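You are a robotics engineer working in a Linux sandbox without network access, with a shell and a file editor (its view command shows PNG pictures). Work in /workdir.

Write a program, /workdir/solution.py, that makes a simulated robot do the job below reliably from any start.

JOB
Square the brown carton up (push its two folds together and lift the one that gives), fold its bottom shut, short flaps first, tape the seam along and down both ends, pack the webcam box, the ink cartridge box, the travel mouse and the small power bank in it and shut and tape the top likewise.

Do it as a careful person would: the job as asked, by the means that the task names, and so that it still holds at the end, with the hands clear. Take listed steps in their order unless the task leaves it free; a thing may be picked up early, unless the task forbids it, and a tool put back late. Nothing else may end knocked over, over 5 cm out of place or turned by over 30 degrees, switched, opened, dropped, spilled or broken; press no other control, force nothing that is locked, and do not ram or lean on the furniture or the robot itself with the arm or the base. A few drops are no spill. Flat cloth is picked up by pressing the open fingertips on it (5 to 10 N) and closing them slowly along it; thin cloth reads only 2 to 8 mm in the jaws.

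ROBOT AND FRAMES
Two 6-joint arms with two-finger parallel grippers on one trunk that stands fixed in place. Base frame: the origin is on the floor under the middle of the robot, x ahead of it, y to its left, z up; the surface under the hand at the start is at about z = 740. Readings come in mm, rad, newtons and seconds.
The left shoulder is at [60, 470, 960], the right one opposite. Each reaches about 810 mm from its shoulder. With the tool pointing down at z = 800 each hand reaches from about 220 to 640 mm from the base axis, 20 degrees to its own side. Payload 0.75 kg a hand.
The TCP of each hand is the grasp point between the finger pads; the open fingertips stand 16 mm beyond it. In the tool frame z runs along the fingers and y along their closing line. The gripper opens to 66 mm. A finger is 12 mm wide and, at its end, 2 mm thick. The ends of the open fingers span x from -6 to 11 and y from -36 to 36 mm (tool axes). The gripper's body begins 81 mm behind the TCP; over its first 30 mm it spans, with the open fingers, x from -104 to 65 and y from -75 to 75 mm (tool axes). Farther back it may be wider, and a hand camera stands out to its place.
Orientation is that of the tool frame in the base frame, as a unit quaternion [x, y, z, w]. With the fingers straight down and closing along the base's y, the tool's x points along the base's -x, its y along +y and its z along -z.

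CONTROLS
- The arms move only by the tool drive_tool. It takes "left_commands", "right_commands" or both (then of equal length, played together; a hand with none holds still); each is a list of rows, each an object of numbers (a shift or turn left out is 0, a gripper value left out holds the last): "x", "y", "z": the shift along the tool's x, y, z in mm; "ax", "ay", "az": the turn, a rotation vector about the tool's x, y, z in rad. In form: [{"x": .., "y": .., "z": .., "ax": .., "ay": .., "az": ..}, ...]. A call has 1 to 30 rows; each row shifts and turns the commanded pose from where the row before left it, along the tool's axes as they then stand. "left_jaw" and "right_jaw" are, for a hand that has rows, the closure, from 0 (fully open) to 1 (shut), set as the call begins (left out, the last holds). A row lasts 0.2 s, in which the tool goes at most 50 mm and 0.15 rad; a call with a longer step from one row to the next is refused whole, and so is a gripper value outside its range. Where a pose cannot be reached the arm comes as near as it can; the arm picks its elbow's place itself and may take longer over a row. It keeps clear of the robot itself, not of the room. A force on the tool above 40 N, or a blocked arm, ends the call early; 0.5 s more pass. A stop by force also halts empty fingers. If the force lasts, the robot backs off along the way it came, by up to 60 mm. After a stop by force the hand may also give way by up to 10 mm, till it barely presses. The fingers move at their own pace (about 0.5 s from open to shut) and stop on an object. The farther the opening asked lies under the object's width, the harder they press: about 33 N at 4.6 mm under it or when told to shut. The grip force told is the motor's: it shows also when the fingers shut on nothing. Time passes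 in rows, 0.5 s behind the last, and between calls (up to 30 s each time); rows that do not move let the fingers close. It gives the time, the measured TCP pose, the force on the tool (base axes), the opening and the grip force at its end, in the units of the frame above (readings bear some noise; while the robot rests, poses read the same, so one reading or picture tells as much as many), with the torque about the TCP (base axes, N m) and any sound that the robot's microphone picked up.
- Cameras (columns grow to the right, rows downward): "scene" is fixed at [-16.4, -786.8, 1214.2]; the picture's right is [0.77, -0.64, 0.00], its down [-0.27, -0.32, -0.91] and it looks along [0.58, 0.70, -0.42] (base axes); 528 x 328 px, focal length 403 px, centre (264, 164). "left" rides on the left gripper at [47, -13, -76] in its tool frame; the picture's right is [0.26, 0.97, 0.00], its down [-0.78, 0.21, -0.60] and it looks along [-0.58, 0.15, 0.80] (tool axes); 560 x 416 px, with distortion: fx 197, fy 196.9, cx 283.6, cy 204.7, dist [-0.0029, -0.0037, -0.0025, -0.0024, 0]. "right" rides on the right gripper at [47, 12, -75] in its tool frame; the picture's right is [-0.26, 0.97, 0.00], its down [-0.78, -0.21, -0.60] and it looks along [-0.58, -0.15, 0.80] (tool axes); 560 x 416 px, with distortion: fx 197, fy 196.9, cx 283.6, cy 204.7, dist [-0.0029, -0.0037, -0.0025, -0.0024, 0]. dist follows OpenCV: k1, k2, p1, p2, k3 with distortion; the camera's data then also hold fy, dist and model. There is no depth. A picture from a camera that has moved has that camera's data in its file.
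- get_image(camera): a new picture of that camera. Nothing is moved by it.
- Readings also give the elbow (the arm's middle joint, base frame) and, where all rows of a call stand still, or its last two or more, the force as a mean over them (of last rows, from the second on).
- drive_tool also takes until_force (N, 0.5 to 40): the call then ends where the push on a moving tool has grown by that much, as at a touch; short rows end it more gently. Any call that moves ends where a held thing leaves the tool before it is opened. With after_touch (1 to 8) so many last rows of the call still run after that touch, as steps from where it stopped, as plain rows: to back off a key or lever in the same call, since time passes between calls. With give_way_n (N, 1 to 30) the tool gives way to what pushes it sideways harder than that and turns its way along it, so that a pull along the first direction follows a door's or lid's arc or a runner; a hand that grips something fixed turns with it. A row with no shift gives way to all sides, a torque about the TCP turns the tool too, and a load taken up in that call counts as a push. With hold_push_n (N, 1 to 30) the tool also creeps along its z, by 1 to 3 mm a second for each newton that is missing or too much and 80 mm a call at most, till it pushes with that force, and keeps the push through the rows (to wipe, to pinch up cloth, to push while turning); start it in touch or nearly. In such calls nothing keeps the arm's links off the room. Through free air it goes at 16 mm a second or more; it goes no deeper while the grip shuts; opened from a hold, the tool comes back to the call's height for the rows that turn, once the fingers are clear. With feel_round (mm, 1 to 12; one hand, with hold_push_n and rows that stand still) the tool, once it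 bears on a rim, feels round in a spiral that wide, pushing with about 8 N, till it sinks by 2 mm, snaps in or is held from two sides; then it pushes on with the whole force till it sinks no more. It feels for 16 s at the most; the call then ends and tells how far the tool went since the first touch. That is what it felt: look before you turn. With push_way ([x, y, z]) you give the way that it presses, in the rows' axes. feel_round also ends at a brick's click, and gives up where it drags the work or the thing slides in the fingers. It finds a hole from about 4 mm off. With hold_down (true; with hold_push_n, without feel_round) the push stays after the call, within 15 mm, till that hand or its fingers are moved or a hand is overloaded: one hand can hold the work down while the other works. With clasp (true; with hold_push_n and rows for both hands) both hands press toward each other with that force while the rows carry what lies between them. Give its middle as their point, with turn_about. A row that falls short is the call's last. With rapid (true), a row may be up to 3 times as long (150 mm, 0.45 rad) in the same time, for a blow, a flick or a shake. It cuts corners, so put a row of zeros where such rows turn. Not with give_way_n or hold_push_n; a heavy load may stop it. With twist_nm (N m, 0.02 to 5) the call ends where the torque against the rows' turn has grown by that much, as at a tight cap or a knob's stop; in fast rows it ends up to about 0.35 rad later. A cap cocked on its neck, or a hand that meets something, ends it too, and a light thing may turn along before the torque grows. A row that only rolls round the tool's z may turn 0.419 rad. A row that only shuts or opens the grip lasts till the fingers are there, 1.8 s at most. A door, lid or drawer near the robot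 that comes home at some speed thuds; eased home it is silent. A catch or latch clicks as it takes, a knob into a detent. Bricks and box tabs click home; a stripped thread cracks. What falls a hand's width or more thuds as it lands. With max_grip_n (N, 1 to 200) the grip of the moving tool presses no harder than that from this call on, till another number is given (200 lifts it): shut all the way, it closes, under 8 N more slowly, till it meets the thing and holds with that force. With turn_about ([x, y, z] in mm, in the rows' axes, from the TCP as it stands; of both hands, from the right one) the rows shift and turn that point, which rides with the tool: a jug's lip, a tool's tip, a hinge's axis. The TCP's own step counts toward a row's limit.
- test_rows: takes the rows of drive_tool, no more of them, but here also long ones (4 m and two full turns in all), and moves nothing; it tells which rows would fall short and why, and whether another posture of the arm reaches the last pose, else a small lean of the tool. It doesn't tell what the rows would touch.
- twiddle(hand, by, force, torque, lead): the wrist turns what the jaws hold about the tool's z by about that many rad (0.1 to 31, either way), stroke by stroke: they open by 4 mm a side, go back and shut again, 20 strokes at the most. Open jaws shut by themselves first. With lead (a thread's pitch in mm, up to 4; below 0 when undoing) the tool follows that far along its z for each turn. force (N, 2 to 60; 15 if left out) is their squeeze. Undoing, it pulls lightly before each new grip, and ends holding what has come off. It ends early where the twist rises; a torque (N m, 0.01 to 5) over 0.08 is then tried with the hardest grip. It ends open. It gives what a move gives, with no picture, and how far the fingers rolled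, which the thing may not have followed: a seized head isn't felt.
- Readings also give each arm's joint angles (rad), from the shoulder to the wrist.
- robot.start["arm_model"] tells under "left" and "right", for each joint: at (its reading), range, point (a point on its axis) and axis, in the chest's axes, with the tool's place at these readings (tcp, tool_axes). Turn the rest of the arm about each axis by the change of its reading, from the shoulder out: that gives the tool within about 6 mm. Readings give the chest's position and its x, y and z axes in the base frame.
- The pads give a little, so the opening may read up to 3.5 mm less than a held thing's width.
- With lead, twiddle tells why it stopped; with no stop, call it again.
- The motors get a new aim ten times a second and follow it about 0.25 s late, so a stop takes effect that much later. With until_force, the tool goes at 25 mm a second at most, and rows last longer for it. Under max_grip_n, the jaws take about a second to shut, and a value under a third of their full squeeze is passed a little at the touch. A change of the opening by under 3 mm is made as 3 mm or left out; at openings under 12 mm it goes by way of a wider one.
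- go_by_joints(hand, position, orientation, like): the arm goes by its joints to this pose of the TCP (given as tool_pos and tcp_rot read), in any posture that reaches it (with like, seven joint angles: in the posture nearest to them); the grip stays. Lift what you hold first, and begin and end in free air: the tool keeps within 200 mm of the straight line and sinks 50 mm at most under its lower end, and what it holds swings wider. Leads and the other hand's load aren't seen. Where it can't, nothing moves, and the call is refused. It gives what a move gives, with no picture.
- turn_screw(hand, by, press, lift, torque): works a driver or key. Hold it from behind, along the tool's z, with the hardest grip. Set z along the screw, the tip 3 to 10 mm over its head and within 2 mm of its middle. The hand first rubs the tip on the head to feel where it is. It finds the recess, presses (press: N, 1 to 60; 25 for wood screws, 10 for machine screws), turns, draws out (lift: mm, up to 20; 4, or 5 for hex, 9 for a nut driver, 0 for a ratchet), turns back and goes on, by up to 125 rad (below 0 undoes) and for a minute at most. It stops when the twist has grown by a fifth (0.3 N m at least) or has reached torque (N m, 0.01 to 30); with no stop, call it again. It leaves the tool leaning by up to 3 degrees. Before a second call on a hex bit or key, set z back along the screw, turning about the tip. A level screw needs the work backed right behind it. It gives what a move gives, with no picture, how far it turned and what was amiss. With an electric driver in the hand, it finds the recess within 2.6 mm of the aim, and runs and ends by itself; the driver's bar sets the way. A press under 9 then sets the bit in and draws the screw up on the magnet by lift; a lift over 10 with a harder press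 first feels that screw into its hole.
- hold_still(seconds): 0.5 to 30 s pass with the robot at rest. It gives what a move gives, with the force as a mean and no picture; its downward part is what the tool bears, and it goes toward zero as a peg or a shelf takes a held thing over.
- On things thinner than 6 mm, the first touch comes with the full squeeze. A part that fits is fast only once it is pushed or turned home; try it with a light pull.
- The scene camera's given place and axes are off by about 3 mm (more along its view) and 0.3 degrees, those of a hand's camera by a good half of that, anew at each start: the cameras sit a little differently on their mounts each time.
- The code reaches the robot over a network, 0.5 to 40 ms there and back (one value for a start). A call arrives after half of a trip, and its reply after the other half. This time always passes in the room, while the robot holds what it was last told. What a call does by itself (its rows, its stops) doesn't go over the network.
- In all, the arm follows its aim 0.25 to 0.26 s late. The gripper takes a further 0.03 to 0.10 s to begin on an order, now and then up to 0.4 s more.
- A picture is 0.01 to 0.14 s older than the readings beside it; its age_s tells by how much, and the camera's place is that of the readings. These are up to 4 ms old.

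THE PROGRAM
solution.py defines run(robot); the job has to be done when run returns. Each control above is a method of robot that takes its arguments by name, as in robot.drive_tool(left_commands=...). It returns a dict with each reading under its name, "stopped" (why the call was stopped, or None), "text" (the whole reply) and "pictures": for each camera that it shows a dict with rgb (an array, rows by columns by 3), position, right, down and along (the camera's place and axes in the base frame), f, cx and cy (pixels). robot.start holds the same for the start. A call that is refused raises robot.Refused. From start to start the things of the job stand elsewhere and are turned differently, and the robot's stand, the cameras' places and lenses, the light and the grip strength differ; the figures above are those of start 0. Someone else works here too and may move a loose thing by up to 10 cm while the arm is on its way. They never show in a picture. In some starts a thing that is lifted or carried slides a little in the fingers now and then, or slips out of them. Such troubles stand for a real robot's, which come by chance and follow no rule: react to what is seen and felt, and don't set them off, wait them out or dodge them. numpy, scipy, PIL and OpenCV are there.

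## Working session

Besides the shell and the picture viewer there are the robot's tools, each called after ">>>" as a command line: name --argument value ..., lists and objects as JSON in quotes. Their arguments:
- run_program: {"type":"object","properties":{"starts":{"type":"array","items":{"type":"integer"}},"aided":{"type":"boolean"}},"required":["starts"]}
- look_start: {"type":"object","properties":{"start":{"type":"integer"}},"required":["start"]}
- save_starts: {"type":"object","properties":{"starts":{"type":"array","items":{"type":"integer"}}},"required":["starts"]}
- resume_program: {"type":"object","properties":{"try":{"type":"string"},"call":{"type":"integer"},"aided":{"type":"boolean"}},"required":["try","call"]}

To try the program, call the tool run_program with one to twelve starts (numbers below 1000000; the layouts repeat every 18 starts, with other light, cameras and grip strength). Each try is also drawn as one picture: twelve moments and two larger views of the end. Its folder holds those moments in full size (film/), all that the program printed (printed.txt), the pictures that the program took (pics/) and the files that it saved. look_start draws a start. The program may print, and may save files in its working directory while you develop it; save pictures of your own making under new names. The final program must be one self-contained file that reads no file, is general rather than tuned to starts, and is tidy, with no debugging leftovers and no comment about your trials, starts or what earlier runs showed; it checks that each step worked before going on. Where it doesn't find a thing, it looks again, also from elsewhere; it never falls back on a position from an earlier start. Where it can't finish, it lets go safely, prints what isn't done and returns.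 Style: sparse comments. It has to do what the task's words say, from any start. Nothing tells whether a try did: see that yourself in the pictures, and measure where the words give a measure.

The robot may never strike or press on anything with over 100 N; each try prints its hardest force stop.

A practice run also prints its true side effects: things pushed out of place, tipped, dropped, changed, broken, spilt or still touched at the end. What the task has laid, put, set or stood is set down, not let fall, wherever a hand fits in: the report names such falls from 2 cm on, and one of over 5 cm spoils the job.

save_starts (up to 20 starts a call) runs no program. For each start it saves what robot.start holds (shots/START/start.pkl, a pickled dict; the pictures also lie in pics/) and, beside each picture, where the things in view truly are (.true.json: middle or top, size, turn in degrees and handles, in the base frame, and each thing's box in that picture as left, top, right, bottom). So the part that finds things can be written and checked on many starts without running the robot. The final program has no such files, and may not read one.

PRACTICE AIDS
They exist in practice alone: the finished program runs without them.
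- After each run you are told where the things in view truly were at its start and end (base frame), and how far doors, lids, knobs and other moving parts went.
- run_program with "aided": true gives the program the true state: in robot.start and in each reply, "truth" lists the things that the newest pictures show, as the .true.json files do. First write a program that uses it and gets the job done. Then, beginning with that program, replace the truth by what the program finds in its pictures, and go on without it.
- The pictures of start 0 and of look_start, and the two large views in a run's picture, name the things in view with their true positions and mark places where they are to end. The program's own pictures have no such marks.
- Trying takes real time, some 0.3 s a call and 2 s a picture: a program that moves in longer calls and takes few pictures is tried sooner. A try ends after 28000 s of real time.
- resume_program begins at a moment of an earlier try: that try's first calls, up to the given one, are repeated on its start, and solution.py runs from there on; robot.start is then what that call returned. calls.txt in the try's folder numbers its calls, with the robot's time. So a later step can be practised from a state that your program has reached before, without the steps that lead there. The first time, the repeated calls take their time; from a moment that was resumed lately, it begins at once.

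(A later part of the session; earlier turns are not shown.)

```bash
cd /workdir; ls; ls src dev; wc -l src/*.py dev/*.py
```

```text
dev
pics
runs
shots
solution.py
src
start0
v
dev:
ba.py
dry.py
e1.py
enh.py
fitk.py
gl.sh
lib0.py
mk.sh
mont.py
plot.py
show.sh
steps.py
vis.py

src:
build.py
dev.py
e.py
p1_geometry.py
p2_body.py
p3_views.py
p6_job.py
    4 src/build.py
   23 src/dev.py
    7 src/e.py
  161 src/p1_geometry.py
  147 src/p2_body.py
  115 src/p3_views.py
   18 src/p6_job.py
   72 dev/ba.py
   11 dev/dry.py
    5 dev/e1.py
    8 dev/enh.py
   14 dev/fitk.py
  130 dev/lib0.py
   13 dev/mont.py
   11 dev/plot.py
  300 dev/steps.py
   22 dev/vis.py
 1061 total
```

```bash
cd /workdir; cat src/p1_geometry.py src/p2_body.py
```

```text
"""Makes up a flat carton, tapes its bottom, packs four things into it and tapes its top."""
from itertools import combinations, product

import cv2
import numpy as np
from scipy.spatial.transform import Rotation

EX, EY, EZ = np.eye(3)
HANDS = ('left', 'right')
TABLE = 740.0


class Setback(Exception):
    """A step went wrong and may be tried again."""


class GiveUp(Exception):
    """The job cannot go on."""


# ---------------------------------------------------------------- geometry
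# Lengths are mm and angles degrees. A pose is a pair (position, rotation matrix).

def vec(*values):
    return np.array(values, float)


def norm(v):
    return float(np.linalg.norm(v))


def unit(v):
    return v / (np.linalg.norm(v, axis=-1, keepdims=True) + 1e-12)


def sin(angle):
    return np.sin(np.radians(angle))


def cos(angle):
    return np.cos(np.radians(angle))


def wrap(angle, period=360):
    return (angle + period / 2) % period - period / 2


def heading(v):
    return float(np.degrees(np.arctan2(v[1], v[0])))


def toward(azimuth):
    return vec(cos(azimuth), sin(azimuth), 0)


def rot(axis, angle=1.0):
    return cv2.Rodrigues(np.radians(np.asarray(axis, float) * angle))[0]


def turn_between(a, b):
    return np.degrees(Rotation.from_matrix(b @ a.T).as_rotvec())


def blend(a, b, share):
    return a[0] + share * (b[0] - a[0]), rot(turn_between(a[1], b[1]), share) @ a[1]


def moved(pose, shift):
    return pose[0] + shift, pose[1]


def frame(z, y):
    z = unit(z)
    y = unit(y - z * (y @ z))
    return np.c_[np.cross(y, z), y, z]


def tool(azimuth, lean=0, roll=0):
    """Fingers leaning from straight down toward the azimuth."""
    return rot(EZ, azimuth) @ rot(EY, 180 - lean) @ rot(EZ, roll)


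TIP = (3, 0, 16)


def on(point, rotation, spot=TIP):
    """The pose that brings a spot of the tool to the point."""
    return point - rotation @ vec(*spot), rotation


def corners(xs, ys, zs):
    return np.array(list(product(xs, ys, zs)), float)


def hand_parts(opening):
    """The gripper as convex lumps in the tool frame."""
    gap = opening / 2
    fingers = [np.r_[corners((-4, 10), (gap, gap + 2), (16,)), corners((-26, 26), (gap, gap + 26), (-43, -72))]
               * (1, side, 1) for side in (1, -1)]
    return fingers + [corners((-30, 30), (-75, 75), (-72, -98)), corners((40, 62), (-22, 22), (-72, -95)),
                      corners((-118, -70), (-21, 21), (-100, -143)), corners((-35, 35), (-35, 35), (-98, -220))]


class Arm:
    LOW = vec(-172, -100, 30, -172, 4, -172)
    HIGH = vec(172, 68, 170, 172, 124, 172)
    STIFFNESS = vec(66, 280, 280, 70, 200, 10)
    UPPER, LOWER, HAND, CRANK = 305.9, 300.0, 200.0, 11.23

    def __init__(self, name):
        self.side = 1 if name == 'left' else -1
        self.shoulder = vec(60, 470 * self.side, 960)
        self.offsets = np.zeros(6)
        self.mount = np.zeros(6)

    def chain(self, q):
        """Joint axes, points on them and the tool's pose."""
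        upper = rot(EZ, -self.side * q[0])
        lower = upper @ rot(EY, q[1] + q[2])
        rolled = lower @ rot(EZ, -self.side * q[3])
        hand = rolled @ rot(EY, q[4]) @ rot(EZ, -self.side * q[5])
        elbow = self.shoulder + self.UPPER * upper @ rot(EY, q[1] + self.CRANK)[:, 2]
        wrist = elbow + self.LOWER * lower[:, 2]
        axes = [-self.side * EZ, upper[:, 1], upper[:, 1], -self.side * lower[:, 2], rolled[:, 1],
                -self.side * hand[:, 2]]
        points = [self.shoulder, self.shoulder, elbow, wrist, wrist, wrist]
        return np.array(axes), np.array(points), (wrist + self.HAND * hand[:, 2], hand)

    def pose(self, q):
        return self.chain(q)[2]

    def stretch(self, pose):
        return norm(pose[0] - self.HAND * pose[1][:, 2] - self.shoulder)

    def solve(self, pose):
        wrist = pose[0] - self.HAND * pose[1][:, 2] - self.shoulder
        bend = np.arccos(np.clip((wrist @ wrist - self.UPPER ** 2 - self.LOWER ** 2)
                                 / (2 * self.UPPER * self.LOWER), -1, 1))
        slope = (np.arctan2(norm(wrist[:2]), wrist[2])
                 - np.arctan2(self.LOWER * np.sin(bend), self.UPPER + self.LOWER * np.cos(bend)))
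        slope, bend = np.degrees([slope, bend])
        m = (rot(EZ, heading(wrist)) @ rot(EY, slope + bend)).T @ pose[1]
        return vec(-self.side * heading(wrist), slope - self.CRANK, bend + self.CRANK,
                   -self.side * heading(m[:, 2]), np.degrees(np.arccos(np.clip(m[2, 2], -1, 1))),
                   -self.side * heading((-m[2, 0], m[2, 1])))

    def allows(self, q):
        return bool((q > self.LOW).all() and (q < self.HIGH).all())

    def carry(self, pose, q, change):
        """Where something fixed to the tool gets to when the joints change."""
        before, after = self.pose(q), self.pose(q + change)
        turn = after[1] @ before[1].T
        return after[0] + turn @ (pose[0] - before[0]), turn @ pose[1]

    def bearing(self, pose, force, point):
        """The command under which the soft arm, held at the pose, pushes on the point with the force."""
        q = self.solve(pose)
        axes, points, _ = self.chain(q)
        torques = np.cross(axes, point - points) @ force / 1000
        return self.carry(pose, q, np.degrees(torques / self.STIFFNESS))


# ---------------------------------------------------------------- moving

class Body:
    """Drives the arms to true poses and takes pictures."""

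    SAG = vec(0, 0, 5)

    def __init__(self, robot):
        self.robot = robot
        self.reply = robot.start
        self.arms = {hand: Arm(hand) for hand in HANDS}
        self.scene_mount = np.zeros(6)
        self.aim = {hand: self.reading(hand) for hand in HANDS}
        self.goal = dict(self.aim)
        self.bias = {hand: (np.zeros(3), np.zeros(3)) for hand in HANDS}
        self.load = {hand: np.zeros((0, 3)) for hand in HANDS}
        self.obstacles = {}
        self.heard = ''

    def reading(self, hand):
        return vec(*self.reply[hand + '_tool_pos']), Rotation.from_quat(self.reply[hand + '_tcp_rot']).as_matrix()

    def joints(self, hand):
        return np.degrees(self.reply[hand + '_joint angles'])[[0, 1, 3, 4, 5, 6]]

    def opening(self, hand):
        return self.reply[hand + '_opening']

    def pose(self, hand):
        arm = self.arms[hand]
        return arm.carry(self.reading(hand), self.joints(hand), arm.offsets)

    def command_for(self, hand, pose):
        arm = self.arms[hand]
        position, rotation = arm.carry(pose, arm.solve(pose), -arm.offsets)
        return position + self.bias[hand][0], rot(self.bias[hand][1]) @ rotation

    def play(self, tracks, rest=0, **options):
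        """Sends the hands along lists of commanded poses, one row for each."""
        rows = {}
        for hand, track in tracks.items():
            steps = [np.r_[a[1].T @ (b[0] - a[0]), np.radians(a[1].T @ turn_between(a[1], b[1]))]
                     for a, b in zip([self.aim[hand]] + track, track)] + [np.zeros(6)] * rest
            rows[hand] = [dict(zip(('x', 'y', 'z', 'ax', 'ay', 'az'), map(float, step))) for step in steps]
        for first in range(0, max(map(len, rows.values())), 30):
            self.reply = self.robot.drive_tool(**{hand + '_commands': rows[hand][first:first + 30] for hand in rows},
                                               **options)
            self.heard += ' '.join(line for line in self.reply['text'].splitlines() if 'heard' in line)
            if self.reply['stopped'] or 'out of reach' in self.reply['text']:
                for hand in tracks:
                    self.aim[hand], self.goal[hand] = self.reading(hand), self.pose(hand)
                raise Setback(self.reply['stopped'] or 'a pose was out of reach')
        for hand, track in tracks.items():
            self.aim[hand] = track[-1] if track else self.aim[hand]

    def go(self, step=30, rest=0, **ways):
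        """Moves hands along straight lines through poses; further arguments go to the drive."""
        paths = {hand: ways.pop(hand) for hand in HANDS if hand in ways}
        paths = {hand: path if isinstance(path, list) else [path] for hand, path in paths.items()}
        tracks = {hand: [self.aim[hand]] for hand in paths}
        for poses in zip(*paths.values()):
            legs = {hand: (tracks[hand][-1], self.command_for(hand, pose)) for hand, pose in zip(paths, poses)}
            count = max(max(norm(b[0] - a[0]) / step, norm(turn_between(a[1], b[1])) / 7) for a, b in legs.values())
            done = 0
            while done < 0.9999:
                share = min(1 / np.ceil(count + 1e-6), 1 - done)
                for _ in range(4):
                    ahead = {hand: blend(*legs[hand], done + share) for hand in legs}
                    swing = max(np.abs(wrap(self.arms[hand].solve(ahead[hand])
                                            - self.arms[hand].solve(tracks[hand][-1]))).max() for hand in legs)
                    if swing < 11:
                        break
                    share /= 2
                else:
                    share *= 2
                done += share
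                for hand in legs:
                    tracks[hand].append(ahead[hand])
        self.play({hand: track[1:] for hand, track in tracks.items()}, rest, **ways)
        self.goal.update({hand: path[-1] for hand, path in paths.items()})

    def settle(self, *hands, within=2.5):
        """Takes up what the soft joints leave of the way."""
        for _ in range(2):
            off = []
            for hand in hands:
                (position, rotation), goal = self.pose(hand), self.goal[hand]
                if within < norm(goal[0] - position) < 45:
                    shift, turn = self.bias[hand]
                    self.bias[hand] = shift + goal[0] - position, turn + turn_between(rotation, goal[1])
                    off.append(hand)
            if off:
                self.go(rest=1, **{hand: self.goal[hand] for hand in off})

    def clearance(self, hand, pose):
        points = pose[0] + np.concatenate(hand_parts(66) + [self.load[hand]]) @ pose[1].T
        room = points[:, 2].min() - TABLE - 55
        for (centre, axes), half in self.obstacles.values():
            room = min(room, (np.abs((points - centre) @ axes) - half).max(axis=1).min())
        return room

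    def swing(self, hand, pose):
        """A way by the joints, arched as far as it takes to keep clear."""
        arm = self.arms[hand]
        start, end = arm.solve(self.aim[hand]), arm.solve(self.command_for(hand, pose))
        if not arm.allows(end):
            raise Setback('a pose is out of reach')
        shares = np.linspace(0, 1, 25)[:, None]
        needed = min(35, *(self.clearance(hand, arm.pose(q)) - 2 for q in (start, end)))
        best = None
        for arch in (0, 6, 12, 20, 30):
            way = start + shares * (end - start) - arch * np.sin(np.pi * shares) ** 0.7 * vec(0, 1, 0, 0, 0, 0)
            room = min(self.clearance(hand, arm.pose(q)) for q in way)
            if best is None or room > best[0]:
                best = room, way
            if room >= needed:
                break
        return best[1]

    def travel(self, step=38, rest=2, **ways):
        """Takes hands through free air to poses."""
        poses = {hand: ways.pop(hand) for hand in HANDS if hand in ways}
        routes, count = {}, 1
        for hand, pose in poses.items():
            self.bias[hand] = self.SAG, np.zeros(3)
            way = self.swing(hand, pose)
            stops = [self.arms[hand].pose(q) for q in way]
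            costs = np.cumsum([0] + [max(norm(b[0] - a[0]) / step, norm(turn_between(a[1], b[1])) / 7.5,
                                         np.abs(change).max() / 10, 1e-6)
                                     for a, b, change in zip(stops, stops[1:], np.diff(way, axis=0))])
            routes[hand] = way, costs / costs[-1]
            count = max(count, int(costs[-1]) + 2)
        shares = np.linspace(0, 1, count + 1)[1:]
        self.play({hand: [self.arms[hand].pose(vec(*(np.interp(share, costs, joint) for joint in way.T)))
                          for share in shares] for hand, (way, costs) in routes.items()}, rest, **ways)
        self.goal.update(poses)

    def grip(self, hand, width, force=200):
        self.play({hand: []}, 6 if width == 0 else 3, max_grip_n=force, **{hand + '_jaw': 1 - width / 66})

    def wait(self, seconds):
        self.reply = self.robot.hold_still(seconds=seconds)

    def look(self, *cameras):
        return [View(self, camera, self.robot.get_image(camera=camera)['pictures'][camera]) for camera in cameras]
```

```bash
cd /workdir; cat src/p3_views.py src/p6_job.py src/dev.py src/e.py src/build.py
```

```text
# ---------------------------------------------------------------- pictures

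class View:
    """A picture without distortion, with its camera's calibrated pose."""

    def __init__(self, body, camera, picture):
        self.camera = camera
        self.focal = vec(picture['f'], picture.get('fy', picture['f']))
        self.centre = vec(picture['cx'], picture['cy']) - 0.5
        lens = np.r_[np.c_[np.diag(self.focal), self.centre], [EZ]]
        self.rgb = cv2.undistort(np.maximum(picture['rgb'], 1), lens, vec(*picture.get('dist', [0] * 5)))
        self.given = vec(*picture['position']), frame(vec(*picture['along']), vec(*picture['down']))
        self.joints = {hand: body.joints(hand) for hand in HANDS}
        self.openings = {hand: body.opening(hand) for hand in HANDS}
        self.place(body)
        self.clear = self.unhidden(body)

    def place(self, body):
        pose, mount = self.given, body.scene_mount
        if self.camera in HANDS:
            arm = body.arms[self.camera]
            pose, mount = arm.carry(pose, self.joints[self.camera], arm.offsets), arm.mount
        self.position, self.axes = pose[0] + pose[1] @ mount[:3], pose[1] @ rot(mount[3:])

    def project(self, points):
        local = (points - self.position) @ self.axes
        depth = local[..., 2:]
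        return np.where(depth > 5, self.centre + self.focal * local[..., :2] / np.maximum(depth, 5), -1e4)

    def rays(self, pixels):
        flat = (pixels - self.centre) / self.focal
        return unit(np.c_[flat, np.ones(len(flat))] @ self.axes.T)

    def outline(self, points):
        """The outline of a convex lump, cut off in front of the camera."""
        depth = (points - self.position) @ self.axes[:, 2] - 10
        cuts = [a + (b - a) * da / (da - db) for (a, da), (b, db) in combinations(zip(points, depth), 2)
                if da * db < 0] if depth.min() < 0 else []
        points = np.array(list(points[depth > 0]) + cuts)
        return cv2.convexHull(self.project(points).round().astype(np.int32)) if len(points) else None

    def unhidden(self, body):
        hidden = (self.rgb.max(axis=2) == 0).astype(np.uint8)
        for hand, arm in body.arms.items():
            _, points, (position, rotation) = arm.chain(self.joints[hand] + arm.offsets)
            parts = [position + part @ rotation.T for part in hand_parts(self.openings[hand])]
            if hand == self.camera:
                parts = parts[:2]
            else:
                link = corners((-32, 32), (-32, 32), (-32, 32))
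                parts += [np.r_[points[1] + link, points[2] + link], np.r_[points[2] + link, points[3] + link]]
            for outline in map(self.outline, parts):
                if outline is not None:
                    cv2.fillConvexPoly(hidden, outline, 1)
        hidden[[0, -1]] = hidden[:, [0, -1]] = 1
        return cv2.dilate(hidden, np.ones((7, 7), np.uint8)) == 0


def matches(views):
    """Pixels of pairs of views that show the same spot."""
    sift, found = cv2.SIFT_create(2500, 4, 0.012), []
    for view in views:
        grey = cv2.resize(cv2.cvtColor(view.rgb, cv2.COLOR_RGB2GRAY), None, fx=2, fy=2, interpolation=cv2.INTER_CUBIC)
        keys, marks = sift.detectAndCompute(grey, cv2.resize(view.clear.astype(np.uint8), None, fx=2, fy=2))
        if len(keys) > 20:
            pixels = np.array([key.pt for key in keys]) / 2 - 0.375
            found.append((view, pixels, np.sqrt(marks / marks.sum(axis=1, keepdims=True))))
    pairs = []
    for (a, pixels_a, marks_a), (b, pixels_b, marks_b) in combinations(found, 2):
        unlike = 2 - 2 * marks_a @ marks_b.T
        nearest = np.partition(unlike, 1, axis=1)
        good = nearest[:, 0] < 0.55 * nearest[:, 1]
        pa, pb = pixels_a[good], pixels_b[unlike.argmin(axis=1)[good]]
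        good = np.abs(parallax_error(a, b, pa, pb)) < 30
        if good.sum() >= 12:
            pa, pb = pa[good], pb[good]
            good = cv2.findEssentialMat((pa - a.centre) / a.focal, (pb - b.centre) / b.focal, np.eye(3), cv2.RANSAC,
                                        0.999, 0.005)[1]
            if good is not None and good.sum() >= 10:
                good = np.flatnonzero(good)
                good = good[::len(good) // 80 + 1]
                pairs.append((a, b, pa[good], pb[good]))
    return pairs


def parallax_error(a, b, pixels_a, pixels_b):
    """By how many pixels the rays of two views miss each other."""
    base, rays_a, rays_b = unit(a.position - b.position), a.rays(pixels_a), b.rays(pixels_b)
    normal = np.cross(base, rays_a)
    return 200 * (normal * rays_b).sum(axis=1) / np.sqrt((normal ** 2 + np.cross(base, rays_b) ** 2).sum(axis=1) + 1e-4)


def calibrate(body, views):
    """Finds the joint offsets and camera mounts under which all views agree."""
    spread = np.r_[np.tile([1, 0.6, 0.6, 2.5, 1, 2.5, 2, 2, 4, 0.2, 0.2, 0.2], 2), 3, 3, 6, 0.3, 0.3, 0.3]
    pairs = matches(views)
    if sum(len(pair[2]) for pair in pairs) < 200:
        raise Setback('too little is seen twice')

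    def errors(x):
        left, right = body.arms.values()
        left.offsets, left.mount, right.offsets, right.mount, body.scene_mount = (x * spread).reshape(5, 6)
        for view in views:
            view.place(body)
        return np.concatenate([parallax_error(*pair) for pair in pairs])

    x = np.zeros(len(spread))
    for scale in np.r_[np.geomspace(8, 0.4, 14), [0.4] * 4]:
        error = errors(x)
        slope = np.array([(errors(x + 0.01 * step) - error) / 0.01 for step in np.eye(len(x))]).T
        weighted = slope.T / (1 + (error / scale) ** 2) / (4 * scale ** 2)
        x -= np.linalg.solve(weighted @ slope + np.eye(len(x)), weighted @ error + x)
    return float(np.median(np.abs(errors(x))))


# ---------------------------------------------------------------- the job

SURVEY = ((300, 400, 1120, -45, 45, 0), (330, 470, 1100, 0, 14, 0), (300, 190, 1100, -5, 24, 0),
          (400, 260, 1100, -20, 8, 75), (420, 150, 1050, -40, 20, 0), (420, 200, 1070, -55, 22, -75),
          (480, 380, 1080, -90, 35, 0), (330, 300, 1100, -15, 8, 0), (400, 260, 1020, -35, 48, 0))


def survey(body):
    views = body.look('scene')
    for x, y, z, azimuth, lean, roll in SURVEY:
        body.travel(left=(vec(x, y, z), tool(azimuth, lean, roll)), left_jaw=0, right_jaw=0,
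                    right=(vec(x, -y - 50, z), tool(-azimuth, lean, -roll)))
        views += body.look(*HANDS)
    views += body.look('scene')
    calibrate(body, views)
    return views


import pickle, time, zlib, base64, traceback
np.set_printoptions(precision=1, suppress=True, linewidth=220)
def log(*a):
    with open('log.txt','a') as f: print(*a,file=f)
class Spy:
    def __init__(s,r): s.r=r;s.start=r.start;s.n=0;s.T={};s.shots=[];s.last=r.start;s.note(r.start)
    def note(s,r):
        for t in r.get('truth') or []: s.T[t['name'].replace('brown carton ','')]=dict(t,n=s.n)
    def __getattr__(s,k):
        def call(**kw):
            r=getattr(s.r,k)(**kw);s.n+=1;s.note(r)
            if k=='get_image':
                p=dict(r['pictures'][kw['camera']]);p['rgb']=cv2.imencode('.png',p['rgb'])[1]
                s.shots.append(dict(n=s.n,camera=kw['camera'],pic=p,reply=s.last,T=dict(s.T),tag=TAG[0]))
            else:
                s.last={k:v for k,v in r.items() if k not in('pictures','truth')}
                ex=[l for l in r['text'].split('\n') if 'stopped in' in l or 'out of reach' in l or 'heard' in l or 'left the' in l]
                if ex: log('   !!',s.n,r['clock'],[e[:150] for e in ex])
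            return r
        return call
TAG=['']
def run(robot):
    r=Spy(robot);b=Body(r)
    try:
        t=time.time();V=survey(b);log('time',time.time()-t,r.last['clock'])
        for a in b.arms.values(): log(a.offsets.round(2).tolist(),a.mount.round(2).tolist())
    except Exception: log(traceback.format_exc())
    pickle.dump(dict(shots=r.shots,T=r.T,start=r.last,cal=[(a.offsets,a.mount) for a in b.arms.values()]+[b.scene_mount]),open('data.pkl','wb'))
import sys,glob,ast
src=''.join(open(f).read() for f in sorted(glob.glob('/workdir/src/p[0-9]*.py')))
for f in sys.argv[1:]: src+='\n\n'+open(f if f[0]=='/' else '/workdir/src/'+f).read()
ast.parse(src);open('/workdir/solution.py','w').write(src)
```

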